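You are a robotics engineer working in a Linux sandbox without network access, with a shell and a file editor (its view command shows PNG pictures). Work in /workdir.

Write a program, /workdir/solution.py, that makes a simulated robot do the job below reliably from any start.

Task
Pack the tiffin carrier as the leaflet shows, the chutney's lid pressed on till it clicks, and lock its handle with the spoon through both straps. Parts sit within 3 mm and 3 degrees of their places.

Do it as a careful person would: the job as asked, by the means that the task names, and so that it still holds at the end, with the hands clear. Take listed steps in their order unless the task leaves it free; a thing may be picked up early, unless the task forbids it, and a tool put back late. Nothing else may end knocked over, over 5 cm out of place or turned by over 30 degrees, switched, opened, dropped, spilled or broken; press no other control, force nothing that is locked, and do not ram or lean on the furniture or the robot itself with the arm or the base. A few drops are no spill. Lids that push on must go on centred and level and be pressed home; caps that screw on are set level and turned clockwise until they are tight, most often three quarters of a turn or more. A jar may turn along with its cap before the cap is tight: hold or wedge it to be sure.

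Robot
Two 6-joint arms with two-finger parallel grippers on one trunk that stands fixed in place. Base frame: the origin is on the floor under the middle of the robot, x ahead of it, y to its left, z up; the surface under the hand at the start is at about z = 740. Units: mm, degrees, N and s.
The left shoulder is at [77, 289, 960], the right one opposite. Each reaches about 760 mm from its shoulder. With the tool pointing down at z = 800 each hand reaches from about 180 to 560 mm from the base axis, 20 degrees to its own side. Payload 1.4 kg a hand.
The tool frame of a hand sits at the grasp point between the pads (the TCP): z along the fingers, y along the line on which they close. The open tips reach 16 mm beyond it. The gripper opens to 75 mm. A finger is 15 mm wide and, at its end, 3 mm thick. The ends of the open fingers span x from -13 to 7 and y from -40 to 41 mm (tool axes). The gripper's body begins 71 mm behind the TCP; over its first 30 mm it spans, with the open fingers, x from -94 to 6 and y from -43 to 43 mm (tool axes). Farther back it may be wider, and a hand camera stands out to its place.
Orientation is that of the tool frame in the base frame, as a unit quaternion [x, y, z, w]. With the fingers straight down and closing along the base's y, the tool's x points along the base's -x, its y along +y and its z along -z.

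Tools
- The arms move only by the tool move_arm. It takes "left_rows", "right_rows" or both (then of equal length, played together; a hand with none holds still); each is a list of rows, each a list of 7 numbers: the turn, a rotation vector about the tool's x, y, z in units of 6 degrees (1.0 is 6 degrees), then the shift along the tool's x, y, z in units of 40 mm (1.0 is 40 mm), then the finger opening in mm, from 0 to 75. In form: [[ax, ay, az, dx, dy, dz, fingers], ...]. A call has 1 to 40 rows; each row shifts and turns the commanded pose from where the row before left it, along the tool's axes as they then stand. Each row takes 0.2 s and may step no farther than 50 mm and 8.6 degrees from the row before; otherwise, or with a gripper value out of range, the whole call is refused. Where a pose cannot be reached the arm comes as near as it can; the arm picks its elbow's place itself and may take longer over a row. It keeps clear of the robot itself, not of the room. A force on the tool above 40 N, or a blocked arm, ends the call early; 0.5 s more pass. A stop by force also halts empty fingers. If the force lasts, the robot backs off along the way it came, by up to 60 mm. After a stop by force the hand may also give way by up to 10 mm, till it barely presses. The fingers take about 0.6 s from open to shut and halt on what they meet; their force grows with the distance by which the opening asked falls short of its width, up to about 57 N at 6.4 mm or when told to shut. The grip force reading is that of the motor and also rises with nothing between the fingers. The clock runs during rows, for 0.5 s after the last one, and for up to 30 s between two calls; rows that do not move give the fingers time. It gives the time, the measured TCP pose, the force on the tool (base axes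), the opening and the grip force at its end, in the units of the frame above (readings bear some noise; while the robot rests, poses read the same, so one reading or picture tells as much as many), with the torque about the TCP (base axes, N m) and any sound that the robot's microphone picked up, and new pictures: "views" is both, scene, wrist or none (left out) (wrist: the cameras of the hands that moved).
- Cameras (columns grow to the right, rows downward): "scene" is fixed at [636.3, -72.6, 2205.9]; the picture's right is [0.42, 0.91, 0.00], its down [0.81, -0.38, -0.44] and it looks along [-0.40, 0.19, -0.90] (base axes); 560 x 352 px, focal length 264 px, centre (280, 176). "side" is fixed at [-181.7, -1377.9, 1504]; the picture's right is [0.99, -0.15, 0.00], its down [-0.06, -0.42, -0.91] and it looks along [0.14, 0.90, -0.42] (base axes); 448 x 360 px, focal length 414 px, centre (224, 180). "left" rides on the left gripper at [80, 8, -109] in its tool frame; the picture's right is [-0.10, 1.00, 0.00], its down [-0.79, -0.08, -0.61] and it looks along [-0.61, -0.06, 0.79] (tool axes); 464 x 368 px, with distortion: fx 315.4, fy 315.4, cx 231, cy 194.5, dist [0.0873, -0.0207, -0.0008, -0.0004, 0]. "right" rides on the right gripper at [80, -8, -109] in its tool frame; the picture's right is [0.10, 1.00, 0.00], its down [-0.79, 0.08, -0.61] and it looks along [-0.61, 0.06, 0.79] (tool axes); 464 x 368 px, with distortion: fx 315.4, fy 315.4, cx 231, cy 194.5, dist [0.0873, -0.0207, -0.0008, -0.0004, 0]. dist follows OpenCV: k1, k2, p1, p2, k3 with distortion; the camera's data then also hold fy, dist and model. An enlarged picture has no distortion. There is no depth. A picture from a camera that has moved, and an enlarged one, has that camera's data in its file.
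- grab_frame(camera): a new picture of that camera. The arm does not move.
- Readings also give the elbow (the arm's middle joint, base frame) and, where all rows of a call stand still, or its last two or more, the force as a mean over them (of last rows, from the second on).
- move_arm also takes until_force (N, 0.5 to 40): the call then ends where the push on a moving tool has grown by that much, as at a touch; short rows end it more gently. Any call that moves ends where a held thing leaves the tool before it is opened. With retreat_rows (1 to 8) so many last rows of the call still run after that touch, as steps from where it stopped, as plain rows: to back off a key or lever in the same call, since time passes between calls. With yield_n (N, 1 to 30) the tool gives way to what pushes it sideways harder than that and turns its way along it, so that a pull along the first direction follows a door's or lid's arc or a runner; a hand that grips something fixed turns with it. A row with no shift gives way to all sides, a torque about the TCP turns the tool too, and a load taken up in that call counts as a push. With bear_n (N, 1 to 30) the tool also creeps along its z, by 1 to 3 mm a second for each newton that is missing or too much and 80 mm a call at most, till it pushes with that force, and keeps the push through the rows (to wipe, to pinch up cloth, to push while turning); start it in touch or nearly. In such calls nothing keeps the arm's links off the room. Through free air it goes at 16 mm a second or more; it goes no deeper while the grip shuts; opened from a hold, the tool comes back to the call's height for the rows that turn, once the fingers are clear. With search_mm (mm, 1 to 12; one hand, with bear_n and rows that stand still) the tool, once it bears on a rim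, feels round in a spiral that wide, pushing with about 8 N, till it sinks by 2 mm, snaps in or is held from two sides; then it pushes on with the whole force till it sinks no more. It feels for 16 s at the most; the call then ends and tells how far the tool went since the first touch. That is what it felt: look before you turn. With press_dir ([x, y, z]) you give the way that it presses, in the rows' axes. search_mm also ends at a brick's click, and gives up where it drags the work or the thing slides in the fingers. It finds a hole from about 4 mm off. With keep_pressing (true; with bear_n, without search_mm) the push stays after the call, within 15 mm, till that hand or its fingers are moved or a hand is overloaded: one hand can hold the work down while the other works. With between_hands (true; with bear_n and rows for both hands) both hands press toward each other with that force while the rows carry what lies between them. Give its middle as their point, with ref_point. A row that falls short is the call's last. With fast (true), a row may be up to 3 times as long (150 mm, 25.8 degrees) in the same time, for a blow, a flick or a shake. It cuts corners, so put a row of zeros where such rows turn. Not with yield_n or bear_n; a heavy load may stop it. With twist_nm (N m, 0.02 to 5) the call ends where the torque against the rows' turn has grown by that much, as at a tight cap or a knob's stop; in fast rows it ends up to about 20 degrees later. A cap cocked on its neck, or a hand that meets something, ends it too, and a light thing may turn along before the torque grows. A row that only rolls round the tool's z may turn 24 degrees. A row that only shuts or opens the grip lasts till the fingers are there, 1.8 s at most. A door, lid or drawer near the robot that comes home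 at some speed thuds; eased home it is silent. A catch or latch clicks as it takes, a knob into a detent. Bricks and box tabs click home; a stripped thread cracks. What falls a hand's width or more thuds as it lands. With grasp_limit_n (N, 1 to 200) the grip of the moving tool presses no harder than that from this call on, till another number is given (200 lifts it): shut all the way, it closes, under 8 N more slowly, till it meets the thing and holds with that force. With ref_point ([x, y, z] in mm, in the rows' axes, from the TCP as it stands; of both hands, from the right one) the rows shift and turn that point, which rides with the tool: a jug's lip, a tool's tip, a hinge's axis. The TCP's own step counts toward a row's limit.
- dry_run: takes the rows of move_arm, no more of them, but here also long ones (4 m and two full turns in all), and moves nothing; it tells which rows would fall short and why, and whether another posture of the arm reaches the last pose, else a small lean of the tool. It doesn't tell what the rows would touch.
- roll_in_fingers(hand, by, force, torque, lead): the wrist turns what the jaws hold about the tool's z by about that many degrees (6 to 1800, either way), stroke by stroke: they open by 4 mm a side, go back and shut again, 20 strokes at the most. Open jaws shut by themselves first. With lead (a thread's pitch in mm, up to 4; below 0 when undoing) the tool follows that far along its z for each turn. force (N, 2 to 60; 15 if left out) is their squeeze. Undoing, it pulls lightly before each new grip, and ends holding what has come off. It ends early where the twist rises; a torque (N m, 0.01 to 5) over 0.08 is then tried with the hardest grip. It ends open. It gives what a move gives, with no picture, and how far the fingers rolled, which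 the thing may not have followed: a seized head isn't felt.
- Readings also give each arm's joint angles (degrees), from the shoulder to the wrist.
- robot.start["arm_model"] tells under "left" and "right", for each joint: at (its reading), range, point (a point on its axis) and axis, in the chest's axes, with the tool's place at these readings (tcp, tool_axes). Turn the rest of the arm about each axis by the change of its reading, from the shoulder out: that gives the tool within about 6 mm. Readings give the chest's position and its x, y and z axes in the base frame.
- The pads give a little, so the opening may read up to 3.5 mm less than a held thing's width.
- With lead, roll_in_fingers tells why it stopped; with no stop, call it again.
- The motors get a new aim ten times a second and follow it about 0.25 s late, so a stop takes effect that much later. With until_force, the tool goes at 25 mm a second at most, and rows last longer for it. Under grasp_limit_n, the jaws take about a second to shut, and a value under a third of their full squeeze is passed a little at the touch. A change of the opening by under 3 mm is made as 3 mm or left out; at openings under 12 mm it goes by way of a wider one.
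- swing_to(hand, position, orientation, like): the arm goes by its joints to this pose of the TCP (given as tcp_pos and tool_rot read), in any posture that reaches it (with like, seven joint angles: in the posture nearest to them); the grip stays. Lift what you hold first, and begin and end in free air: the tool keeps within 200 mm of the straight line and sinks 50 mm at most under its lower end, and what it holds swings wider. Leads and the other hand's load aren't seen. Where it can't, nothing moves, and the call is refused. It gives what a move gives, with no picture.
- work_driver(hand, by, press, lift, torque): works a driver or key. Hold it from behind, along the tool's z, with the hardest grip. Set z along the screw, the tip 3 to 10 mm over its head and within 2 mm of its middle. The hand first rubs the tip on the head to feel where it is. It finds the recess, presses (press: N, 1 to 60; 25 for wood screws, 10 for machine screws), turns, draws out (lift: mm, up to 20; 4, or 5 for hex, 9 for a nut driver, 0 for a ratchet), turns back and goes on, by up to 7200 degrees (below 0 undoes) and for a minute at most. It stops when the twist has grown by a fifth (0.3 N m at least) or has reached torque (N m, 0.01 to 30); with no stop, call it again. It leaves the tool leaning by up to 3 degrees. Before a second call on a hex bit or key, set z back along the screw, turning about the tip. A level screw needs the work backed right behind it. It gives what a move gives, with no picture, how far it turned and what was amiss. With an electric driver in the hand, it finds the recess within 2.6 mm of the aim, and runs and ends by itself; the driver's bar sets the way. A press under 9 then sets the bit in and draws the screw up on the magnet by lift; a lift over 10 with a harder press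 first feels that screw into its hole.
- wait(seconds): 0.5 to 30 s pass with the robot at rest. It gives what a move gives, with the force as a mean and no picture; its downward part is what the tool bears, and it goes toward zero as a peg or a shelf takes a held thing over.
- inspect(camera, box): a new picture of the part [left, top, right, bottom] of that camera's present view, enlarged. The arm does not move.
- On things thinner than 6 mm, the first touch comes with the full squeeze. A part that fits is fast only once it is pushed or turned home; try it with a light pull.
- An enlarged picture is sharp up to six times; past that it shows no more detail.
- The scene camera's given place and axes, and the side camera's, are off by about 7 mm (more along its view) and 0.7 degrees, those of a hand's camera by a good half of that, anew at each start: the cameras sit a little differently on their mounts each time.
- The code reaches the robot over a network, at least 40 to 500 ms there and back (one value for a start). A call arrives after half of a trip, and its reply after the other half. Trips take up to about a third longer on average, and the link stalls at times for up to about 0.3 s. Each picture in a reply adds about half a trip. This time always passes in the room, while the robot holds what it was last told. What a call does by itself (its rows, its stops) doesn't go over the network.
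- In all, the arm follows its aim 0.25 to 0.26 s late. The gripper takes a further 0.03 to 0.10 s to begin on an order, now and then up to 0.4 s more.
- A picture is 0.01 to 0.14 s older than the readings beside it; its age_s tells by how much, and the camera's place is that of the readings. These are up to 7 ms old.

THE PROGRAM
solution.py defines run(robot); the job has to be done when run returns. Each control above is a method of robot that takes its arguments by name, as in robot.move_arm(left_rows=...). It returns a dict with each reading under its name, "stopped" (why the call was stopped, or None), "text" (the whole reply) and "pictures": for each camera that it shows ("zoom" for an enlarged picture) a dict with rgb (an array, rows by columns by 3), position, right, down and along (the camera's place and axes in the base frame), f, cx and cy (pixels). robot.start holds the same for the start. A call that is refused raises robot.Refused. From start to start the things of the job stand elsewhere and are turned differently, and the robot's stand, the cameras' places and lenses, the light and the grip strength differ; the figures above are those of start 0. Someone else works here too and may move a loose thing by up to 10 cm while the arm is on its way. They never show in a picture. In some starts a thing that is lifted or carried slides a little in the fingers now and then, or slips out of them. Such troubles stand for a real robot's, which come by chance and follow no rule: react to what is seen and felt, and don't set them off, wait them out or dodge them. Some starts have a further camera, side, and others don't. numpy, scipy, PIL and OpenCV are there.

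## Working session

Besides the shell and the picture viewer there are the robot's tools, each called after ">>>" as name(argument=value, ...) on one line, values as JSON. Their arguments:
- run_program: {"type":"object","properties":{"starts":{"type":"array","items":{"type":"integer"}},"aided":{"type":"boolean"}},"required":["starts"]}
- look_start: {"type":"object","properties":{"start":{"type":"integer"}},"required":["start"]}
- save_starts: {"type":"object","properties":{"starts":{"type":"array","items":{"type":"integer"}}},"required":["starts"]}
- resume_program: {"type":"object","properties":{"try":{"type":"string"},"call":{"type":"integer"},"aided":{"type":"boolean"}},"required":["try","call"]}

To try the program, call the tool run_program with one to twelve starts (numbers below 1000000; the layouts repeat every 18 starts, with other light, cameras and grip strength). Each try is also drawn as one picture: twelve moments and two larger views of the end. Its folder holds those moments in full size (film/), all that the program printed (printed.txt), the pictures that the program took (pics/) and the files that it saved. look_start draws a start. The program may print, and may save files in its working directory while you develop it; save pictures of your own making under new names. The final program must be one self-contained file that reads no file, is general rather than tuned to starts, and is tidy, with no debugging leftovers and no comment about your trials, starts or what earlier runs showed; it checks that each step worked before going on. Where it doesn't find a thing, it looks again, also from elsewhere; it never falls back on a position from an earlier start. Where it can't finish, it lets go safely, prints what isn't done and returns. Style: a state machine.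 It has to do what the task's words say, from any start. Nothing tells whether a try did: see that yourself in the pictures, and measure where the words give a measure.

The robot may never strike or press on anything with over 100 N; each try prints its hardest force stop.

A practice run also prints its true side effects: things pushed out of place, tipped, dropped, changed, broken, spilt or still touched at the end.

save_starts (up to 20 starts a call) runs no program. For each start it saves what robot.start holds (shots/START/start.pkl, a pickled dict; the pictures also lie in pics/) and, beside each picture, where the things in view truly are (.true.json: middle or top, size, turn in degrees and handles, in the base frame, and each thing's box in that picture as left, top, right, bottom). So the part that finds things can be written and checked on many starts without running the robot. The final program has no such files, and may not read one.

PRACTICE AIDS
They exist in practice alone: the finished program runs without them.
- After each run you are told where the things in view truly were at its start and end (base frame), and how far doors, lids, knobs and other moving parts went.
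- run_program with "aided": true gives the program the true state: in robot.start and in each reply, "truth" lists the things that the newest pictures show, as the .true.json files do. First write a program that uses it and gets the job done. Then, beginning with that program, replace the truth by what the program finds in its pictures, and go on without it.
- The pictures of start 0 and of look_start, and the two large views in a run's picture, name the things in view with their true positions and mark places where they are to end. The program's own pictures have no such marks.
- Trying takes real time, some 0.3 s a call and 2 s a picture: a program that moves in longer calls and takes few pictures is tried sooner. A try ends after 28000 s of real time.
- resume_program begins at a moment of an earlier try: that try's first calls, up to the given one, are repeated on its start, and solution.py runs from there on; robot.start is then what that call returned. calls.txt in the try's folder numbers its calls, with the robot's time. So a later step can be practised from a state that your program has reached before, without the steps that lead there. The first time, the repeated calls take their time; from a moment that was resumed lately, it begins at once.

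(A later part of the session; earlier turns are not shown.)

```bash
cd /workdir; cat src/c_arm.py src/i_plan.py
```

```text
# ----------------------------------------------------------------------------------------------
# Arms
# ----------------------------------------------------------------------------------------------

JOINTS = [0, 1, 3, 4, 5, 6]                                  # the third reading is no real joint
FRICTION_LAG = np.array([0.3, 0.5, 0.4, 0.35, 0.33, 0.33])   # degrees that a joint trails its aim
GEAR_PLAY = np.array([0.16, 0.03, 0.015, 0.02, 0.05, 0.04])  # degrees that a link trails its motor
DROOP = np.array([0, 0, 0, 0.09, 0.06, 0.01])                # degrees of play that weight takes up
FLEX = np.array([0, 0.04, 0.055, 0.25, 0.66, 0.48])          # degrees per N m behind the motor
MOST_BASE_ERROR = 8.0                                        # degrees that it amounts to in a joint
STIFFNESS = np.array([1.4, 1.4, 1.4, 0.175, 0.175, 0.175])   # N m per degree of the motors' springs
MOST_STRAIN = np.array([0.4, 0.6, 0.6, 0.5, 0.5, 0.5])       # degrees that it adds to get its way in touch
JOINT_JITTER = 0.13                                          # scatter of one small move, degrees
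LINK_MASSES = (1.47, 0.98, 0.47, 0.4, 0.65)


class Chain:
    """Kinematics of one arm: base swivel, three parallel hinges, wrist swivel and roll."""

    def __init__(self, model, chest):
        self.zero = np.array(model["at"])[JOINTS]
        self.limits = np.array(model["range"])[JOINTS]
        self.points = np.array(model["point"])[JOINTS] + chest
        self.axes = unit(np.array(model["axis"])[JOINTS])
        rot = Rotation.from_matrix(np.transpose(model["tool_axes"])).as_matrix()
        self.tool = pose(rot, np.array(model["tcp"]) + chest)
        square = np.array([0.0, 0, 90, 90, 90, 0])
        self.tool, self.points, self.axes = self.frames(square)
        self.zero = square

    def frames(self, q):
        """Tool pose, and a point and the axis of each joint."""
        m, points, axes = np.broadcast_to(np.eye(4), q.shape[:-1] + (4, 4)), [], []
        for i, (point, axis) in enumerate(zip(self.points, self.axes)):
            points.append(transform(m, point))
            axes.append(m[..., :3, :3] @ axis)
            rot = turn(axis, q[..., i] - self.zero[i])
            m = m @ pose(rot, point - rot @ point)
        return m @ self.tool, np.stack(points, -2), np.stack(axes, -2)

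    def forward(self, q):
        return self.frames(q)[0]

    def jacobian(self, q, point):
        """Shift of a point on the hand, and the hand's turn, per degree of each joint."""
        _, points, axes = self.frames(q)
        return np.swapaxes(np.concatenate([np.radians(np.cross(axes, point - points)), axes], -1), -1, -2)

    def backward(self, tool):
        """Joint angles with the elbow up; nan where the arm is too short."""
        base, shoulder, elbow, hinge, swivel, roll = self.points
        centre = np.array([roll[0], roll[1], swivel[2]])
        wrist = transform(tool, transform(inverse(self.tool), centre))
        azimuth = heading_of(wrist - base)
        rot = turn(EZ, -azimuth) @ tool[..., :3, :3] @ self.tool[:3, :3].T
        lean = np.arctan2(rot[..., 0, 2], rot[..., 2, 2])
        side = -np.degrees(np.arcsin(np.clip(rot[..., 1, 2], -1, 1)))
        spin = np.degrees(np.arctan2(rot[..., 1, 0], rot[..., 1, 1]))
        drop = hinge[2] - centre[2]
        out = length((wrist - base)[..., :2]) + drop * np.sin(lean) - (shoulder[0] - base[0])
        up = wrist[..., 2] + drop * np.cos(lean) - shoulder[2]
        upper, fore, span = length(elbow - shoulder), length(hinge - elbow), np.hypot(out, up)
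        with np.errstate(invalid="ignore"):
            lift = np.arctan2(out, up) - np.arccos((upper**2 + span**2 - fore**2) / (2 * upper * span))
            bend = np.arccos((span**2 - upper**2 - fore**2) / (2 * upper * fore))
        bend = bend - np.arctan2(*(hinge - elbow)[[0, 2]])
        angles = [azimuth * np.sign(self.axes[0, 2]), np.degrees(lift), np.degrees(bend),
                  np.degrees(lean - lift - bend), side * np.sign(self.axes[4, 0]),
                  spin * np.sign(self.axes[5, 2])]
        return self.zero + np.stack(angles, -1)

    def margin(self, q):
        """Degrees left to the nearest joint limit or to a nearly straight elbow."""
        room = np.minimum(q - self.limits[:, 0], self.limits[:, 1] - q).min(-1)
        return np.nan_to_num(np.minimum(room, (q[..., 2] - 32) / 2), nan=-99)

    def weight_torques(self, q):
        tool, points, axes = self.frames(q)
        middles = (points[..., 1:3, :] + points[..., 2:4, :]) / 2
        hand = transform(tool, [-35, 0, -100])
        centres = [middles[..., 0, :], middles[..., 1, :], points[..., 4, :], points[..., 5, :], hand]
        torques = np.zeros(q.shape)
        for link, (mass, centre) in enumerate(zip(LINK_MASSES, centres), 2):
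            lever = np.cross(axes, centre[..., None, :] - points)[..., 2] / 1000
            torques[..., :link] -= 9.81 * mass * lever[..., :link]
        return torques


class Arm:
    """One arm. Its poses are true ones: the calibration is applied to the motors' readings."""

    def __init__(self, robot, side):
        self.robot, self.side = robot, side
        self.sign = 1 if side == "left" else -1
        model = robot.start["arm_model"][side]
        self.chain = Chain(model, np.round(robot.start["chest position"]))
        self.q = np.array(model["at"])[JOINTS]
        self.read_mount = inverse(self.chain.forward(self.q)) @ camera_pose(robot.start["pictures"][side])
        self.mount = self.read_mount.copy()
        self.offsets, self.base_error, self.flex = np.zeros(6), np.zeros(6), FLEX.copy()
        self.play, self.levelling = np.zeros(6), np.eye(4)
        self.aim, self.lag = self.q.copy(), FRICTION_LAG.copy()
        self.doubt = np.tile(np.diag([0.3, 0.08]) ** 2, (6, 1, 1))
        self.opening, self.way_back = 75.0, []
        self.learned, self.learning_bound = np.zeros(6), np.inf
        self.held, self.grasp = None, None
        self.read(robot.start)
        self.first_view = View(self, robot.start["pictures"][side])

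    # Readings

    def read(self, reply):
        """Takes in a reply; the rounded joint angles are sharpened with the tool's pose."""
        q = np.array(reply[self.side + "_joint angles"])[JOINTS]
        rot = Rotation.from_quat(reply[self.side + "_tool_rot"]).as_matrix()
        tool = pose(rot, reply[self.side + "_tcp_pos"])
        weights = np.array([0.3, 0.3, 0.3, 0.6, 0.6, 0.6])
        jac = self.chain.jacobian(q, tool[:3, 3]) * weights[:, None]
        miss = twist_between(self.chain.forward(q), tool) * weights
        q = q + np.linalg.solve(jac.T @ jac + np.eye(6), jac.T @ miss)
        self.play = np.clip(self.play - (q - self.q), -GEAR_PLAY, GEAR_PLAY)
        self.q = q
        self.width = reply[self.side + "_gripper_width"]
        self.force = np.array(reply[self.side + "_force"])
        self.reply = reply

    def link_angles(self, q, play=0.0):
        """The true angles behind the motors' readings."""
        torques = self.chain.weight_torques(q)
        base = np.linalg.solve(self.chain.jacobian(q, self.chain.points[0]), self.base_error)
        base /= np.maximum(1, np.abs(base).max(-1, keepdims=True) / MOST_BASE_ERROR)
        return q + self.offsets + base + self.flex * torques + DROOP * np.tanh(torques / 0.02) + play

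    def pose_at(self, q, play=0.0):
        return self.levelling @ self.chain.forward(self.link_angles(q, play))

    @property
    def pose(self):
        return self.pose_at(self.q, self.play)

    def joints_for(self, tool, rounds=5):
        links = self.chain.backward(inverse(self.levelling) @ tool)
        q = links - self.offsets
        for _ in range(rounds):
            q = q + links - self.link_angles(q)
        return q

    # Motion

    def send(self, aims, **options):
        """Plays joint aims as rows of move_arm."""
        tools = self.chain.forward(np.vstack([self.aim, aims]))
        steps = inverse(tools[:-1]) @ tools[1:]
        rows = np.c_[to_rotvec(steps[:, :3, :3]) / 6, steps[:, :3, 3] / 40,
                     np.full(len(steps), self.opening)]
        for first in range(0, len(rows), 40):
            chunk = {self.side + "_rows": rows[first:first + 40].tolist()}
            self.read(self.robot.move_arm(**chunk, **options))
            if self.reply["stopped"] or "out of reach" in self.reply["text"]:
                self.aim = self.q.copy()
                self.doubt[:, 0, 0] += 0.5**2
                raise Setback("the %s arm was stopped: %s" % (self.side, self.reply["stopped"] or "out of reach"))
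        self.aim = aims[-1].copy()

    def follow(self, path):
        """Moves through joint angles, aiming ahead of each moving joint by its friction lag."""
        start = self.q
        moves = np.diff(np.vstack([start, path]), axis=0)
        ways = np.sign(moves) * (np.abs(moves).sum(0) > 0.03)
        aims = np.clip(path + ways * self.lag, *(self.chain.limits + [1, -1]).T)
        aims = in_rows(self.chain, np.vstack([self.aim, aims]))
        self.send(np.vstack([aims, aims[-1] + 0.003, aims[-1]]))
        self.learn_friction(path[-1], ways[-1], self.q - start)
        trail = -GEAR_PLAY * ways[-1]
        self.play = np.where(np.abs(moves[-1]) > 2 * GEAR_PLAY, trail, self.play)

    def learn_friction(self, goal, ways, moved):
        """Kalman update, joint by joint, of where the motor pulls to and how far it lags."""
        self.doubt[:, 0, 0] += 0.03**2 + min(0.3, 0.01 * np.abs(moved).max()) ** 2
        self.doubt[:, 1, 1] += 0.01**2
        learned = self.learned.copy()
        for j in np.flatnonzero(ways):
            surprise = self.q[j] - (self.aim[j] - ways[j] * self.lag[j])
            if abs(moved[j]) < 0.04:
                surprise -= 0.08 * ways[j]
            h = np.array([1, -ways[j]])
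            gain = self.doubt[j] @ h / (h @ self.doubt[j] @ h + JOINT_JITTER**2)
            self.doubt[j] -= np.outer(gain, h @ self.doubt[j])
            learned[j] += gain[0] * surprise
            if abs(surprise) < 0.5:
                self.lag[j] = np.clip(self.lag[j] + gain[1] * surprise, 0.15, 0.8)
        learned = np.clip(learned, -self.learning_bound, self.learning_bound)
        self.aim, self.learned = self.aim + learned - self.learned, learned

    @contextmanager
    def yielding(self):
        """Within this, the arm does not strain against what it touches, so that chamfers can guide it."""
        self.learned, self.learning_bound = np.zeros(6), MOST_STRAIN
        try:
            yield
        finally:
            self.learning_bound = np.inf

    def correction(self, goal, point, turn_weight):
        """The joint step toward a goal that moves only those joints which are worth their jitter."""
        ref = pose(at=point)
        now = self.pose @ ref
        weights = np.r_[1, 1, 1, np.full(3, turn_weight)]
        miss = twist_between(now, goal @ ref) * weights
        links = self.link_angles(self.q)
        gearing = (self.link_angles(self.q + np.eye(6)) - links).T
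        jac = self.chain.jacobian(links, now[:3, 3]) @ gearing * weights[:, None]
        best, step = np.inf, np.zeros(6)
        for used in map(np.array, itertools.product([False, True], repeat=6)):
            if used.any():
                part = np.linalg.lstsq(jac[:, used], miss, rcond=None)[0]
                cost = np.sum((miss - jac[:, used] @ part) ** 2) + np.sum((JOINT_JITTER * jac[:, used]) ** 2)
                if cost < best:
                    best, step = cost, np.zeros(6)
                    step[used] = part
        return step + np.where(step != 0, self.play + GEAR_PLAY * np.sign(step), 0)

    def settle(self, goal, within=0.7, point=(0, 0, 0), turn_weight=1.5, tries=14):
        """Brings a point of the hand to its goal by small corrections; returns what is left."""
        ref = pose(at=point)
        for attempt in range(tries + 1):
            miss = twist_between(self.pose @ ref, goal @ ref)
            left = max(length(miss[:3]), 0.6 * turn_weight * length(miss[3:]))
            if left < within * (1 + 0.04 * attempt) or attempt == tries:
                return left
            self.follow((self.q + self.correction(goal, point, turn_weight))[None])

    def glide(self, goal, step=15.0):
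        """Moves the hand along a straight line."""
        start = self.pose
        twist = twist_between(start, goal)
        count = int(max(length(twist[:3]) / step, length(twist[3:]) / 4)) + 1
        path = self.joints_for(nudged(start, np.linspace(0, 1, count + 1)[1:, None] * twist))
        if self.chain.margin(path).min() < -4:
            raise Setback("the %s arm cannot reach there" % self.side)
        travel = path[-1] - self.q - self.play
        still = np.abs(path - self.q - self.play).max(0) < 0.12
        self.follow(np.where(still, self.q, path + GEAR_PLAY * np.sign(travel)))

    def creep(self, goal, stride, within, point=(0, 0, 0)):
        """Moves a point of the hand along a straight line, correcting it after each stride."""
        start = self.pose
        twist = twist_between(start, goal)
        for share in np.linspace(0, 1, int(length(twist[:3]) / stride) + 2)[1:]:
            self.glide(nudged(start, share * twist), step=6)
            left = self.settle(nudged(start, share * twist), within, point)
        return left

    def swing(self, *postures, step=5.0):
        """Moves along straight lines in joint space."""
        self.follow(joint_path([self.q, *postures], step)[1:])

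    def bear(self, rest, point, force):
        """From joint angles at which a point of the hand touches something, winds up the joints'
        springs so that the point pushes with a force."""
        jac = self.chain.jacobian(self.link_angles(rest), transform(self.pose_at(rest), point))
        aim = rest + np.degrees(jac[:3]).T @ force / 1000 / STIFFNESS
        self.send(in_rows(self.chain, np.linspace(self.aim, aim, 6)[[0, 1, 2, 3, 4, 5, 5, 5]]))

    def fingers(self, opening, force=200):
        self.opening = float(np.clip(opening, 0, 75))
        self.send(np.tile(self.aim, (5, 1)), grasp_limit_n=force)
        self.doubt[:, 0, 0] += 0.15**2

    # Camera

    def look(self):
        return View(self, self.robot.grab_frame(camera=self.side)["pictures"][self.side])

    def look_at(self, points):
        """An enlarged picture of some points, with at most four pixels to the millimetre."""
        first, size = self.first_view, np.array(self.first_view.rgb.shape[1::-1])
        local = transform(inverse(self.pose @ self.mount), points)
        pixels = np.clip(first.project(transform(first.pose, local)), 0, size)
        share = max(((np.ptp(pixels, axis=0) + 44) / size).max(), first.focal / (4 * length(local).mean()))
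        half = size * np.clip(share, 0.18, 1) / 2
        middle = np.clip((pixels.min(0) + pixels.max(0)) / 2, half, size - half)
        box = np.rint([*(middle - half), *(middle + half)]).astype(int).tolist()
        return View(self, self.robot.inspect(camera=self.side, box=box)["pictures"]["zoom"])


def joint_path(postures, step):
    parts = [np.asarray(postures[0], float)[None]]
    for a, b in itertools.pairwise(np.asarray(postures, float)):
        parts.append(np.linspace(a, b, int(np.abs(b - a).max() / step) + 2)[1:])
    return np.vstack(parts)


def in_rows(chain, aims):
    """Subdivides joint aims so that no step is too long for a row. The first aim is left out."""
    tools = chain.forward(aims)
    steps = inverse(tools[:-1]) @ tools[1:]
    counts = np.maximum(length(steps[:, :3, 3]) / 42, length(to_rotvec(steps[:, :3, :3])) / 7.5)
    return np.vstack([np.linspace(a, b, int(n) + 2)[1:] for a, b, n in zip(aims, aims[1:], counts)])


# ----------------------------------------------------------------------------------------------
# Planning how a thing is taken up and put down
# ----------------------------------------------------------------------------------------------

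class Grip:
    """The ways in which a shape can be held: the hand's poses on it, each with a cost.

    The point of the thing lies between the pads, so deep that the fingertips' middle passes it.
    The openings are the thing's width and those on the way in and out. slack is how far the
    thing may lie off its pose in the hand's axes."""

    def __init__(self, point, depth, openings, force, slack, headings=(0,), rolls=(0,), roll_cost=1.0):
        self.width, self.approach, self.release = openings
        self.force, self.slack = force, slack
        angles = grid(headings, np.arange(-25, 46, 5), rolls)
        self.grasps = pose(hand_rotation(*angles.T), point) @ shift(0.4 * depth, 0, depth - FINGER[0, 0])
        self.costs = ((angles[:, 1] - 10) / 45) ** 2 + roll_cost * (angles[:, 2] / 20) ** 2

    def holds(self, width):
        return max(1, self.width - 8) < width < self.width + 2.5


BY_WALL, ACROSS, AS_BALL = (1.2, 0.3, 1.2, 0.5, 1, 0), (1, 0.4, 1, 0.5, 1.5, 0), (1.2, 0.5, 1.2, 0, 0, 0)
GRIPS = {
    TIN: Grip((0, 58.6, 39), 9, (2.8, 24, 13), 200, BY_WALL, headings=(0, 180)),
    LID: Grip((0, 58.6, 13.5), 4, (2.8, 24, 13), 200, BY_WALL, headings=(0, 180)),
    PADDU: Grip((0, 0, 13), 5.5, (40, 51, 42.5), 3, AS_BALL, rolls=np.arange(-15, 16, 5)),
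    IDLI: Grip((0, 0, 10), 5, (46, 56, 48.5), 3, AS_BALL, rolls=np.arange(-12, 13, 4), roll_cost=3),
    LADDU: Grip((0, 0, 15), 6.5, (34, 46, 37), 3, AS_BALL, rolls=np.arange(-15, 16, 5)),
    CUP: Grip((0, 0, 20), 8, (44, 58, 51), 15, ACROSS),
    CAP: Grip((0, 0, 8), 3.5, (48, 62, 55), 12, ACROSS),
    HANDLE: Grip((0, 0, 38), 10, (18, 40, 32), 200, (1, 0.3, 1, 1.5, 1, 0.4), rolls=np.arange(-60, 61, 10), roll_cost=0.15),
    SPOON: Grip((100.5, 0, 2), 5, (28, 44, 38), 200, (1, 0.3, 1, 2, 2, 2), headings=(0, 180), rolls=np.arange(-20, 21, 5)),
}
NO_WAY = -99.0


class Move(NamedTuple):
    """A thing's way to a place. The hand's poses lead from free air to the thing and to the place."""
    arm: Arm
    thing: Thing
    opening: float
    grasp: np.ndarray
    to_thing: list
    to_place: list
    merit: float


def turned(shape, at, step):
    """The poses in which a shape would look the same."""
    yaws = np.arange(0, 360, step if shape in ROUND else 360 if shape is SPOON else 180)
    return at @ upright(np.zeros(3), yaws)


class Planner:
    """Chooses arm, grasp and heading so that the hand is within reach and clear at both ends."""

    def __init__(self, room):
        self.room = room

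    def merits(self, arm, tools, opening, back, without):
        """How good poses of the hand are, from 0 downward."""
        flat, merits = tools.reshape(-1, 4, 4), np.full(tools.shape[:-2], NO_WAY)
        q = arm.joints_for(np.array([flat, shift(*back) @ flat]), rounds=2)
        margins = arm.chain.margin(q).min(0)
        index = np.flatnonzero(margins > 0.5)
        if len(index):
            bulk = hand_points(opening)
            lowest = transform(flat[index], bulk[bulk[:, 2] < -30])[..., 2].min(1) - TABLE_Z
            gaps = np.min([self.room.clearance(flat[index], opening, without), lowest - 10,
                           self.room.elbow_room(arm, q[0, index], opening) - 15], axis=0)
            merits.flat[index] = np.where(gaps > 0.5, -12 * np.exp(-gaps / 2.5) - 3 * np.exp(-margins[index] / 2), NO_WAY)
        return merits

    def way_out(self, arm, tool, opening, first, without, held=None):
        """Poses that lead from free air to a pose of the hand, ending with a first step backward."""
        raised = shift(*first) @ tool
        needed = min(4.5, self.room.clearance(tool[None], opening, without)[0] - 0.7)
        if self.room.clearance(pose(at=np.outer(np.linspace(0, 1, 13), first)) @ tool, opening, without).min() < needed:
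            return None
        homeward = unit((arm.chain.points[0] - tool[:3, 3]) * [1, 1, 0])
        for way in (EZ, -tool[:3, 2], unit(EZ + 0.5 * homeward), unit(EZ + tool[:3, 0]), unit(EZ + 2 * homeward)):
            tools = pose(at=np.outer(np.arange(0, 180, 6), way)) @ raised
            gaps = self.room.clearance(tools, opening, without, held, 20)
            q = arm.joints_for(tools)
            passable = (gaps > needed) & (arm.chain.margin(q) > 0) & (self.room.elbow_room(arm, q, opening, held) > 12)
            free = np.flatnonzero(np.logical_and.accumulate(passable) & (gaps > 16))
            if len(free):
                return [tools[free[0]]] * bool(free[0]) + [raised, tool]
        return None

    def way_to(self, arm, tools, costs, opening, back, without=None):
        """The merit of the best of some poses of the hand, and the way there, if any."""
        merits = self.merits(arm, tools, opening, back, without) - costs
        held = arm.held and Thing(arm.held.shape, arm.grasp)
        for i in np.argsort(-merits, axis=None)[:30]:
            way = merits.flat[i] > NO_WAY and self.way_out(arm, tools.reshape(-1, 4, 4)[i], opening, back, without, held)
            if way:
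                return merits.flat[i], way
        return NO_WAY, None

    def onward(self, arm, place):
        """A way to a place for the thing in a hand, held as it is."""
        shape = arm.held.shape
        tools = turned(shape, place, 5) @ inverse(arm.grasp)
        return self.way_to(arm, tools, 0, GRIPS[shape].release, self.room.way_off(shape, place))[1]

    def pressing(self, thing):
        """An arm and a way that bring a corner of the shut fingertips onto the middle of a thing's top."""
        angles = grid(np.arange(0, 360, 10), np.arange(-20, 31, 5))
        corners = np.outer(np.sign(angles[:, 1]), 5 * EX) + FINGER[0, 0] * EZ
        tools = pose(hand_rotation(*angles.T), transform(thing.pose, thing.shape.top * EZ)) @ pose(at=-corners)
        options = [(*self.way_to(arm, tools, (angles[:, 1] / 20) ** 2, 0, 30 * EZ, thing), arm) for arm in self.room.arms]
        _, way, arm = max(options, key=lambda option: option[0])
        if not way:
            raise Setback("no hand can press on the %s" % thing.shape.name)
        return arm, way

    def placings(self, arm, things, place, back):
        """Merits and poses of the hand with one of the things at a place, by grasp and heading."""
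        grip, gone = GRIPS[things[0].shape], things[0] if len(things) == 1 else None
        tools = turned(things[0].shape, place, 5) @ grip.grasps[:, None]
        return self.merits(arm, tools, grip.release, back, gone) - grip.costs[:, None], tools

    def takings(self, arm, thing, at, wanted, opening):
        """Merits and poses of the hand on a thing that stands somewhere, for the wanted grasps."""
        tools = turned(thing.shape, at, 10) @ GRIPS[thing.shape].grasps[:, None]
        merits = np.full(tools.shape[:2], NO_WAY)
        merits[wanted] = self.merits(arm, tools[wanted], opening, 60 * EZ, thing)
        return merits, tools

    def move(self, arm, thing, placings, back, snug):
        """The best way for an arm to bring a thing to its place, if any. Snug fingers open no wider than they must."""
        grip, (placing, at_place) = GRIPS[thing.shape], placings
        opening = grip.release if snug else grip.approach
        taking, at_thing = self.takings(arm, thing, thing.pose, placing.max(1) > NO_WAY, opening + 4 * (not snug))
        for _ in range(40):
            totals = taking.max(1) + placing.max(1)
            i = totals.argmax()
            if totals[i] <= NO_WAY:
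                break
            j, k = taking[i].argmax(), placing[i].argmax()
            backward = self.room.way_off(thing.shape, thing.pose) if snug else 65 * unit(EZ - 2 * at_thing[i, j, :3, 2])
            held = Thing(thing.shape, inverse(grip.grasps[i]))
            to_thing = self.way_out(arm, at_thing[i, j], opening, backward, thing, held if snug else None)
            to_place = self.way_out(arm, at_place[i, k], grip.release, back, thing, held)
            if to_thing and to_place:
                return Move(arm, thing, opening, grip.grasps[i], to_thing, to_place, totals[i])
            (placing if to_thing else taking)[i, k if to_thing else j] = NO_WAY
        return None

    def best_move(self, things, placings, back):
        for snug in (True,) if self.room.on_carrier(things[0].pose) else (False, True):
            moves = [self.move(arm, thing, options, back, snug) for arm, options in placings.items() for thing in things]
            if any(moves):
                return max(filter(None, moves), key=lambda move: move.merit)
        return None

    def plan(self, things, place, may_relay):
        """A move of one of the things to the place or, where that is much better, to a bare spot
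        from which a hand can take it there. Also tells which of the two it is."""
        back = self.room.way_off(things[0].shape, place)
        placings = {arm: self.placings(arm, things, place, back) for arm in self.room.arms}
        direct = self.best_move(things, placings, back)
        best, to_beat = direct, direct.merit + 2 if direct else NO_WAY
        if direct and not may_relay or max(merits.max() for merits, _ in placings.values()) <= to_beat:
            return direct, True
        second = max(placings, key=lambda arm: placings[arm][0].max())
        onward = placings[second][0].max(1)
        for spot in self.relay_spots(things, second):
            taking = self.takings(second, things[0], spot, onward > onward.max() - 2, GRIPS[things[0].shape].approach + 4)[0]
            rest = (taking.max(1) + onward).max()
            if rest > to_beat:
                move = self.best_move(things, {arm: self.placings(arm, things, spot, LIFT) for arm in placings}, LIFT)
                if move and move.merit + rest > to_beat:
                    best, to_beat = move, move.merit + rest + 1
        return best, best is direct

    def relay_spots(self, things, second):
        """Bare spots that lie well for the arm nearest to the things and for a second arm."""
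        shape, (spots, flat) = things[0].shape, self.room.bare
        first = min(self.room.arms, key=lambda arm: min(length(t.middle - arm.chain.points[0]) for t in things))
        room = np.minimum(flat + 12, gap_to(self.room.things, spots + 8 * EZ, 200)) - shape.radius
        reaches = [length((spots - arm.chain.points[0])[:, :2]) for arm in (first, second)]
        costs = np.abs(reaches[0] - 400) ** 2 + 1.5 * np.abs(reaches[1] - 360) ** 2 - 200 * np.minimum(room, 60)
        costs[room < 18] = np.inf
        for _ in range(8):
            if np.isfinite(costs.min()):
                spot = spots[costs.argmin()]
                costs[length(spots - spot) < 55] = np.inf
                for yaw in [0] if shape in ROUND else range(0, 360 if shape is SPOON else 180, 45):
                    yield upright(spot, yaw)
```

```bash
cd /workdir; cat src/bb_parts.py src/e_fit.py; cat dev/e9.py dev/wrap.py dev/tr.sh
```

```text
def rectangle(x0, x1, half_width, z):
    return [(x0, -half_width, z), (x1, -half_width, z), (x1, half_width, z), (x0, half_width, z), (x0, -half_width, z)]


def strap_face(x):
    side = [(x, 11, 8), (x, 11, 140), (x, 11, 161.3), (x, 6, 168)]
    hole = [(x, -6.2, 150), (x, -6.2, 158), (x, 6.2, 158), (x, 6.2, 150), (x, -6.2, 150)]
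    return [side + [(x, -y, z) for x, y, z in side[::-1]], hole]


FRAME = Shape("frame", rings=[(0, 65, 0, 3), (58, 61, 2, 7)],
              boxes=both_ends([[(62.2, -11, 0), (64.8, 11, 150)], [(62.2, -11, 150), (64.8, -6.2, 161.3)],
                               [(62.2, 6.2, 150), (64.8, 11, 161.3)], [(62.2, -8, 158), (64.8, 8, 165)],
                               [(62.2, -6, 165), (64.8, 6, 168)]]),
              circles=[(65, 3)], lines=both_ends(strap_face(62.2) + strap_face(64.8)))
FRAME_FOOT = Shape("frame's foot", rings=FRAME.rings, circles=[(65, 3), (61, 7), (58, 7)])
STRAP_EDGES = Shape("straps", rings=FRAME.rings, lines=both_ends(strap_face(63.5)), spacing=6)
TIN = Shape("tin", rings=[(0, 56.2, 0, 5), (57.2, 60, 5.6, 46.8)], circles=[(59.4, 47), (57.8, 47), (60, 5.6)])
LID = Shape("lid", rings=[(0, 56.2, 0, 5), (57.2, 60, 5.6, 16.8)], circles=[(59.4, 17), (57.8, 17), (60, 5.6)])
CUP = Shape("chutney cup", rings=[(0, 22, 0, 25), (20.8, 22, 25, 27.9)], circles=[(21.9, 27.8), (20.9, 27.8), (22, 0.3)])
CAP = Shape("chutney lid", rings=[(0, 23.3, 0, 11.4), (23, 24, 0, 10.6), (24, 24.8, 0, 2)],
            circles=[(24, 10.8), (24.8, 0.2)])
PADDU = Shape("paddu", balls=[[(0, 0, 13), (20, 20, 14.7)]], soft=True)
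IDLI = Shape("idli", balls=[[(0, 0, 10), (23, 23, 11.2)]], soft=True)
LADDU = Shape("laddu", balls=[[(0, 0, 15), (16.9, 16.9, 16.9)]], soft=True)
HANDLE = Shape("handle",
               boxes=[[(-60.2, -17, 0), (60.2, 17, 3)]] + both_ends([
                   [(66.8, -17, 0), (74.5, 17, 3)], [(60.2, 12.4, 0), (66.8, 17, 3)], [(60.2, -17, 0), (66.8, -12.4, 3)]]),
               rods=[[(-38, 0, 38), (38, 0, 38), 9]] + both_ends([[(40, y, 3), (40, y, 22), 2] for y in (-11.5, 11.5)]),
               lines=[rectangle(-74.5, 74.5, 17, 3)] + both_ends([rectangle(60.2, 66.8, 12.4, 3)]))
# The spoon's origin is the point of its shaft that ends up over the middle of the carrier.
SPOON = Shape("spoon", boxes=[[(-84, -4, 0), (81, 4, 3)], [(-90.3, -1, 0.5), (-84, 1, 2.5)],
                              [(84, -8, -1), (117, 8, 2.9)], [(91, -12, -4), (110, 12, 2.9)]],
              lines=[[(81, -4, 3), (-84, -4, 3), (-90.3, -1, 2.5), (-90.3, 1, 2.5), (-84, 4, 3), (81, 4, 3)],
                     [(-84, -4, 0), (81, -4, 0)], [(-84, 4, 0), (81, 4, 0)],
                     around(24)[1:] * [-20.3, 14, 0] + [100.5, 0, 3]])
REST = Shape("spoon rest", boxes=[[(-49, -18, 0), (49, 18, 4)]] + both_ends([[(49, -20, 0), (59, 20, 15)]]),
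             lines=both_ends([rectangle(49, 59, 20, 15)]) + [[(-49, y, 4), (49, y, 4)] for y in (-18, 18)])

STAND = Shape("robot's stand", boxes=[[(-140, -450, 815), (135, 450, 895)]], rods=[[(-90, 0, 890), (-90, 0, 1500), 45]])
PALM = Shape("palm and camera", boxes=[[(-94, -43, -63), (8, 43, -101)], [(-44, -18, -112), (80, 18, -135)]],
             rods=[[(-44, 0, -100), (-44, 0, -200), 33], [(87, -28, -119), (87, 28, -119), 23]])
# Sections of a finger: z, x of its back and front, y of its pad and outside from the pad's end.
FINGER = np.array([[16, -6, 6.3, 0, 2], [0, -20, 6.5, 0, 5], [-9, -28, 6.8, 0, 6.5], [-20, -38, 7.2, 0.6, 11],
                   [-30, -47, 7.6, 1.2, 15.5], [-40, -59, 8, 1.8, 20], [-48, -76, 8.4, 2.4, 23.5],
                   [-53, -94, 8.6, 2.7, 26], [-70, -94, 9, 3, 26]])


def finger_corners(opening):
    """Corners by finger, section and corner."""
    z, back, front, pad, outside = FINGER.T
    corners = np.stack([np.c_[x, y + opening / 2, z] for x, y in
                        [(back, pad), (front, pad), (front, outside), (back, outside)]], 1)
    return np.array([corners, corners * [1, -1, 1]])


def hand_distance(points, opening):
    """Signed distance of points in the tool frame from the hand."""
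    x, y, z = np.moveaxis(points, -1, 0)
    back, front, pad, outside = (np.interp(-z, -FINGER[:, 0], column) for column in FINGER.T[1:])
    y = np.abs(y) - opening / 2
    fingers = beyond(np.maximum(0.75 * (back - x), x - front), np.maximum(pad - y, 0.95 * (y - outside)),
                     np.maximum(z - FINGER[0, 0], FINGER[-1, 0] - z))
    return np.minimum(fingers, PALM.distance(points))


def hand_points(opening):
    """A coarse cloud of points on the hand."""
    return np.vstack([grid([-94, -43, 8], [-43, 0, 43], [-63, -101, -150]), grid([-80, -10], [-35, 35], [-200]),
                      grid([70, 104], [-28, 28], [-102, -136]), finger_corners(opening).reshape(-1, 3)])


def past_hand(view, margin):
    """Mask of the pixels that the camera's own hand does not cover."""
    mask = np.ones(view.rgb.shape[:2], np.uint8)
    solids = [finger[i:i + 2] for finger in finger_corners(view.width) for i in range(len(FINGER) - 1)]
    for corners in solids + [grid([-94, 9], [-64, 64], [-63, -90])]:
        pixels = view.project(transform(view.hand, corners.reshape(-1, 3)))
        cv2.fillConvexPoly(mask, cv2.convexHull(np.int32(pixels)), 0)
    return cv2.erode(mask, np.ones((2 * margin + 1,) * 2, np.uint8)) > 0


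# ----------------------------------------------------------------------------------------------
# Fitting outlines to pictures
# ----------------------------------------------------------------------------------------------

class EdgeProfiles:
    """Edge strength across each visible point of a thing's outline, in some views.

    The unknowns are the thing's shift and turn in some axes and its size, in units of their spread."""

    def __init__(self, shape, at, views, spread, axes, others, reach):
        rows, self.outline = [], []
        for view in views:
            eye = view.pose[:3, 3]
            points, tangents = shape.outline(transform(inverse(at), eye))
            points, tangents = transform(at, points), tangents @ at[:3, :3].T
            pixels = view.project(points)
            seen = view.shows(pixels, 4)
            seen[seen] = in_sight([Thing(shape, at), *others], points[seen], eye)
            self.outline.append(len(points))
            points, tangents, pixels = points[seen], tangents[seen], pixels[seen]
            ways = unit(view.project(points + 0.1 * tangents) - pixels)
            normals = ways[:, ::-1] * [1, -1]
            by_shift = np.stack([np.sum((view.project(points + 0.1 * e) - pixels) * normals, 1) * 10
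                                 for e in np.eye(3)], 1)
            by_turn = np.radians(np.cross(points - axes[:3, 3], by_shift))
            motion = np.c_[by_shift @ axes[:3, :3], by_turn @ axes[:3, :3]] * spread
            growth = np.sum((points - transform(at, shape.middle)) * by_shift, 1) * (0.008 if shape.soft else 0.001)
            rows.append((view, pixels, ways, normals, np.c_[motion, growth]))
        self.motion = np.vstack([row[-1] for row in rows])
        self.half = int(np.clip(reach * length(self.motion).max(initial=0), 0, 110)) + 8
        across, beside = np.arange(-self.half - 1, self.half + 2), np.arange(-3, 4, 1.5)
        strengths = []
        for view, pixels, ways, normals, _ in rows:
            spots = pixels[:, None] + normals[:, None] * across[:, None]
            colours = np.mean([sample(view.smooth, spots + s * ways[:, None]) for s in beside], axis=0)
            usable = view.shows(spots)
            strengths.append(length(colours[:, 2:] - colours[:, :-2]) * usable[:, 1:-1] / view.grain)
        slope = np.vstack(strengths)
        before, after = np.roll(slope, 1, 1), np.roll(slope, -1, 1)
        self.peaks = np.where((slope > before) & (slope >= after), slope**2 / (slope**2 + 25), 0)
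        self.peaks *= (slope > 2.2) * (0.6 + 0.4 * slope / (slope + 15))
        bend = np.minimum(before + after - 2 * slope, -1e-6)
        self.offsets = across[1:-1] + np.clip((before - after) / (2 * bend), -0.5, 0.5)

    def search(self, rng):
        """The unknowns that bring most points near edges, by narrowing down random guesses."""
        guesses, blur = rng.uniform(-2, 2, (2500, 7)), np.inf
        starts = np.arange(len(self.peaks)) * self.peaks.shape[1] + self.half
        for _ in range(9):
            moves = guesses @ self.motion.T
            blur = np.clip(0.16 * np.median(moves.std(0)), 0.8, blur)
            field = ndimage.gaussian_filter1d(ndimage.maximum_filter1d(self.peaks, 2 * int(blur) + 1), blur)
            scores = field.ravel()[starts + np.clip(np.rint(moves), -self.half, self.half).astype(int)].mean(1)
            best = guesses[np.argsort(-scores * (1 - 0.004 * np.sum(guesses**2, 1)))[:40]]
            parents, first, second = best[rng.integers(0, 40, (3, 700))]
            guesses = np.r_[best, parents + 0.45 * (first - second)]
        return best[0]

    def nearest(self, values, tolerance):
        """For each point its miss of the best edge close by, and that edge's worth."""
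        misses = self.offsets - (self.motion @ values)[:, None]
        worth = self.peaks * np.exp(-0.5 * (misses / tolerance) ** 2)
        index = np.arange(len(worth)), worth.argmax(1)
        return misses[index], worth[index]

    def refine(self, values, prior, tolerances):
        for tolerance in tolerances:
            misses, worth = self.nearest(values, tolerance)
            weighted = self.motion.T * worth * min(1, 60 / len(worth))
            self.normal = weighted @ self.motion + np.eye(7)
            values = values + np.linalg.solve(self.normal, weighted @ misses + prior - values)
        return values


class Fit:
    """A shape's pose in some views, sought within twice the spread (mm and degrees) of a guess.

    support is the share of its visible outline that lies on edges, and doubt is the pose's spread."""

    def __init__(self, shape, guess, views, spread, others=(), axes=None):
        spread = np.maximum(spread, 1e-3)
        axes = pose(at=transform(guess, shape.middle)) if axes is None else axes
        self.pose, self.support, self.doubt, self.seen = guess, 0.0, spread, 0.0
        total, rng = np.zeros(7), np.random.default_rng(0)
        for reach in (3, 0, 0):
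            edges = EdgeProfiles(shape, self.pose, views, spread, axes, others, reach)
            self.seen = len(edges.peaks) / np.mean(edges.outline)
            if len(edges.peaks) < 12:
                self.support = 0.0
                return
            values = edges.refine(edges.search(rng) if reach else np.zeros(7), -total, (2, 2, 1.5, 1.5, 1.2, 1.2))
            total[:6] += values[:6]
            twist = values[:6] * spread
            self.pose = axes @ nudged(np.eye(4), twist) @ inverse(axes) @ self.pose
            axes = axes @ shift(*twist[:3])
            self.support = np.mean(edges.nearest(values, 1.2)[1] > 0.12)
            self.doubt = spread * np.sqrt(np.diag(np.linalg.inv(edges.normal)))[:6]


def run(robot):
    import json,glob,time
    cfg=json.load(open('/workdir/dev/cfg.json'))
    if 'resume' in cfg:
        p,name=load_state(sorted(glob.glob('/workdir/runs/%s*/state%04d*'%tuple(cfg['resume'])),key=os.path.getmtime)[0],robot);state=getattr(p,cfg.get('state',name));CALL0[0]=cfg['resume'][1]
        exec(cfg.get('exec',''))
    else:
        p=Packer(robot);state=p.survey
        if cfg.get('scene'):
            s=next(s for s in(0,3,4,7,8,11,13,17) if pickle.load(open(f'/workdir/shots/{s}/start.pkl','rb'))['left_tcp_pos']==robot.start['left_tcp_pos'])
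            load_scene(p.arms,p.room,s);p.room.park();state=p.orient
    while state:
        n=state.__name__;QUIET[0]=n=='survey'
        p.survey_views=p.survey_views if not p.room.frame else []
        dump_state((p,n),'state%04d_%s.pkl'%(CALL0[0]+len(CALLS),n),robot)
        if n=='choose' and len(p.packed)>=cfg.get('upto',99) or sum(p.setbacks.values())>cfg.get('setbacks',99): break
        if n=='fetch': m=p.move;note('== MOVE',p.number,m.thing.shape.name,m.arm.side[0],hpr(m.to_thing[-1]),hpr(m.to_place[-1]),'m%.1f'%m.merit,'' if p.direct else 'RELAY')
        else: note('--',n,round(time.process_time()))
        state=p.step(state)
        if n=='check' and p.direct and state==p.choose: t=p.move.thing;note('== PLACED' if p.number in p.packed else '!! OFF',transform(inverse(p.place(p.number)),t.pose[:3,3]),'t%.1f'%tilt_of(t.pose),[k for k in range(p.number) if k not in p.packed] or '')
def hpr(T):
    h,r,p=Rotation.from_matrix(T[:3,:3]@FINGERS_DOWN).as_euler('ZXY',degrees=True);return '%d,%d,%d'%(round(h),round(-p),round(r))
_run=run
CALLS=[];FITS=[];TRACE=open('trace.txt','w')
np.set_printoptions(suppress=True,linewidth=170,precision=1)
import re
CALL0=[0]
import builtins
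def print(*a): note('!!',*a)
def note(*a): builtins.print(re.sub(' +',' ',' '.join(map(str,(CALL0[0]+len(CALLS),)+a))).replace('[ ','[').replace(' ]',']').replace('-0. ','0 ').replace('. ',' '),file=TRACE,flush=True)
class Spy:
    def __init__(s,r): s.r=r;s.start=r.start;s.Refused=r.Refused
    def __getattr__(s,n):
        def f(**k):
            o=getattr(s.r,n)(**k);CALLS.append((n,k,{a:b for a,b in o.items() if a!='pictures'}))
            x=[l for l in o['text'].split('\n') if not l.startswith(('left','right','time','chest','taken'))]
            if o['stopped'] or x and n!='inspect': note('!!',n,o['stopped'],x)
            return o
        return f
def hook(cls,name,after):
    old=getattr(cls,name)
    def new(*a,**k):
        r=old(*a,**k);after(r,*a,**k);return r
    setattr(cls,name,new)
def _seen(v,*a,**k): v.n=len(LOG);keep(v,'',call=len(CALLS))
hook(Arm,'look',_seen);hook(Arm,'look_at',_seen)
QUIET=[0]
def _fit(r,f,shape,guess,views,spread,others=(),axes=None):
    if QUIET[0]: return
    ns=[getattr(v,'n',-1) for v in views]
    FITS.append(dict(shape=shape.name,guess=guess,views=ns,spread=spread,others=[(t.shape.name,t.pose) for t in others],axes=axes,parts=[(t.shape.name,t.pose) for t in getattr(shape,"parts",[])],**f.__dict__))
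    note('F%d'%(len(FITS)-1),shape.name,ns,f.pose[:3,3],'d',twist_between(guess,f.pose),'sup %.2f seen %.2f'%(f.support,f.seen),f.doubt)
hook(Arm,'bear',lambda r,a,rest,pt,f:note('bear',f[2],transform(a.pose,pt)-transform(a.pose_at(rest),pt),a.q-rest,'F',a.force))
hook(Fit,'__init__',_fit)
hook(Arm,'settle',lambda r,a,g,*x,**k:note('settle %.1f'%r,a.side[0],g[:3,3],twist_between(g,a.pose),'F',a.force))
hook(Arm,'fingers',lambda r,a,*x,**k:note('fingers',a.side[0],x,a.width,a.reply[a.side+'_finger_force']))
def run(robot):
    try: _run(Spy(robot))
    finally: save();pickle.dump(CALLS,open('calls.pkl','wb'));pickle.dump(FITS,open('fits.pkl','wb'))
#!/bin/bash
# tr.sh RUN [ntail]
for d in /workdir/runs/$1*; do echo $d | sed 's/.*runs.//'; grep -E "${G:-==|!!}" $d/trace.txt | cut -c1-${W:-130} | sed 's/== //' | awk '/PLACED/{sub(/.*PLACED/,"");printf " ->%s",$0;next}{printf "\n%s",$0}'; echo; tail -n ${2:-3} $d/trace.txt | cut -c1-130; done
```

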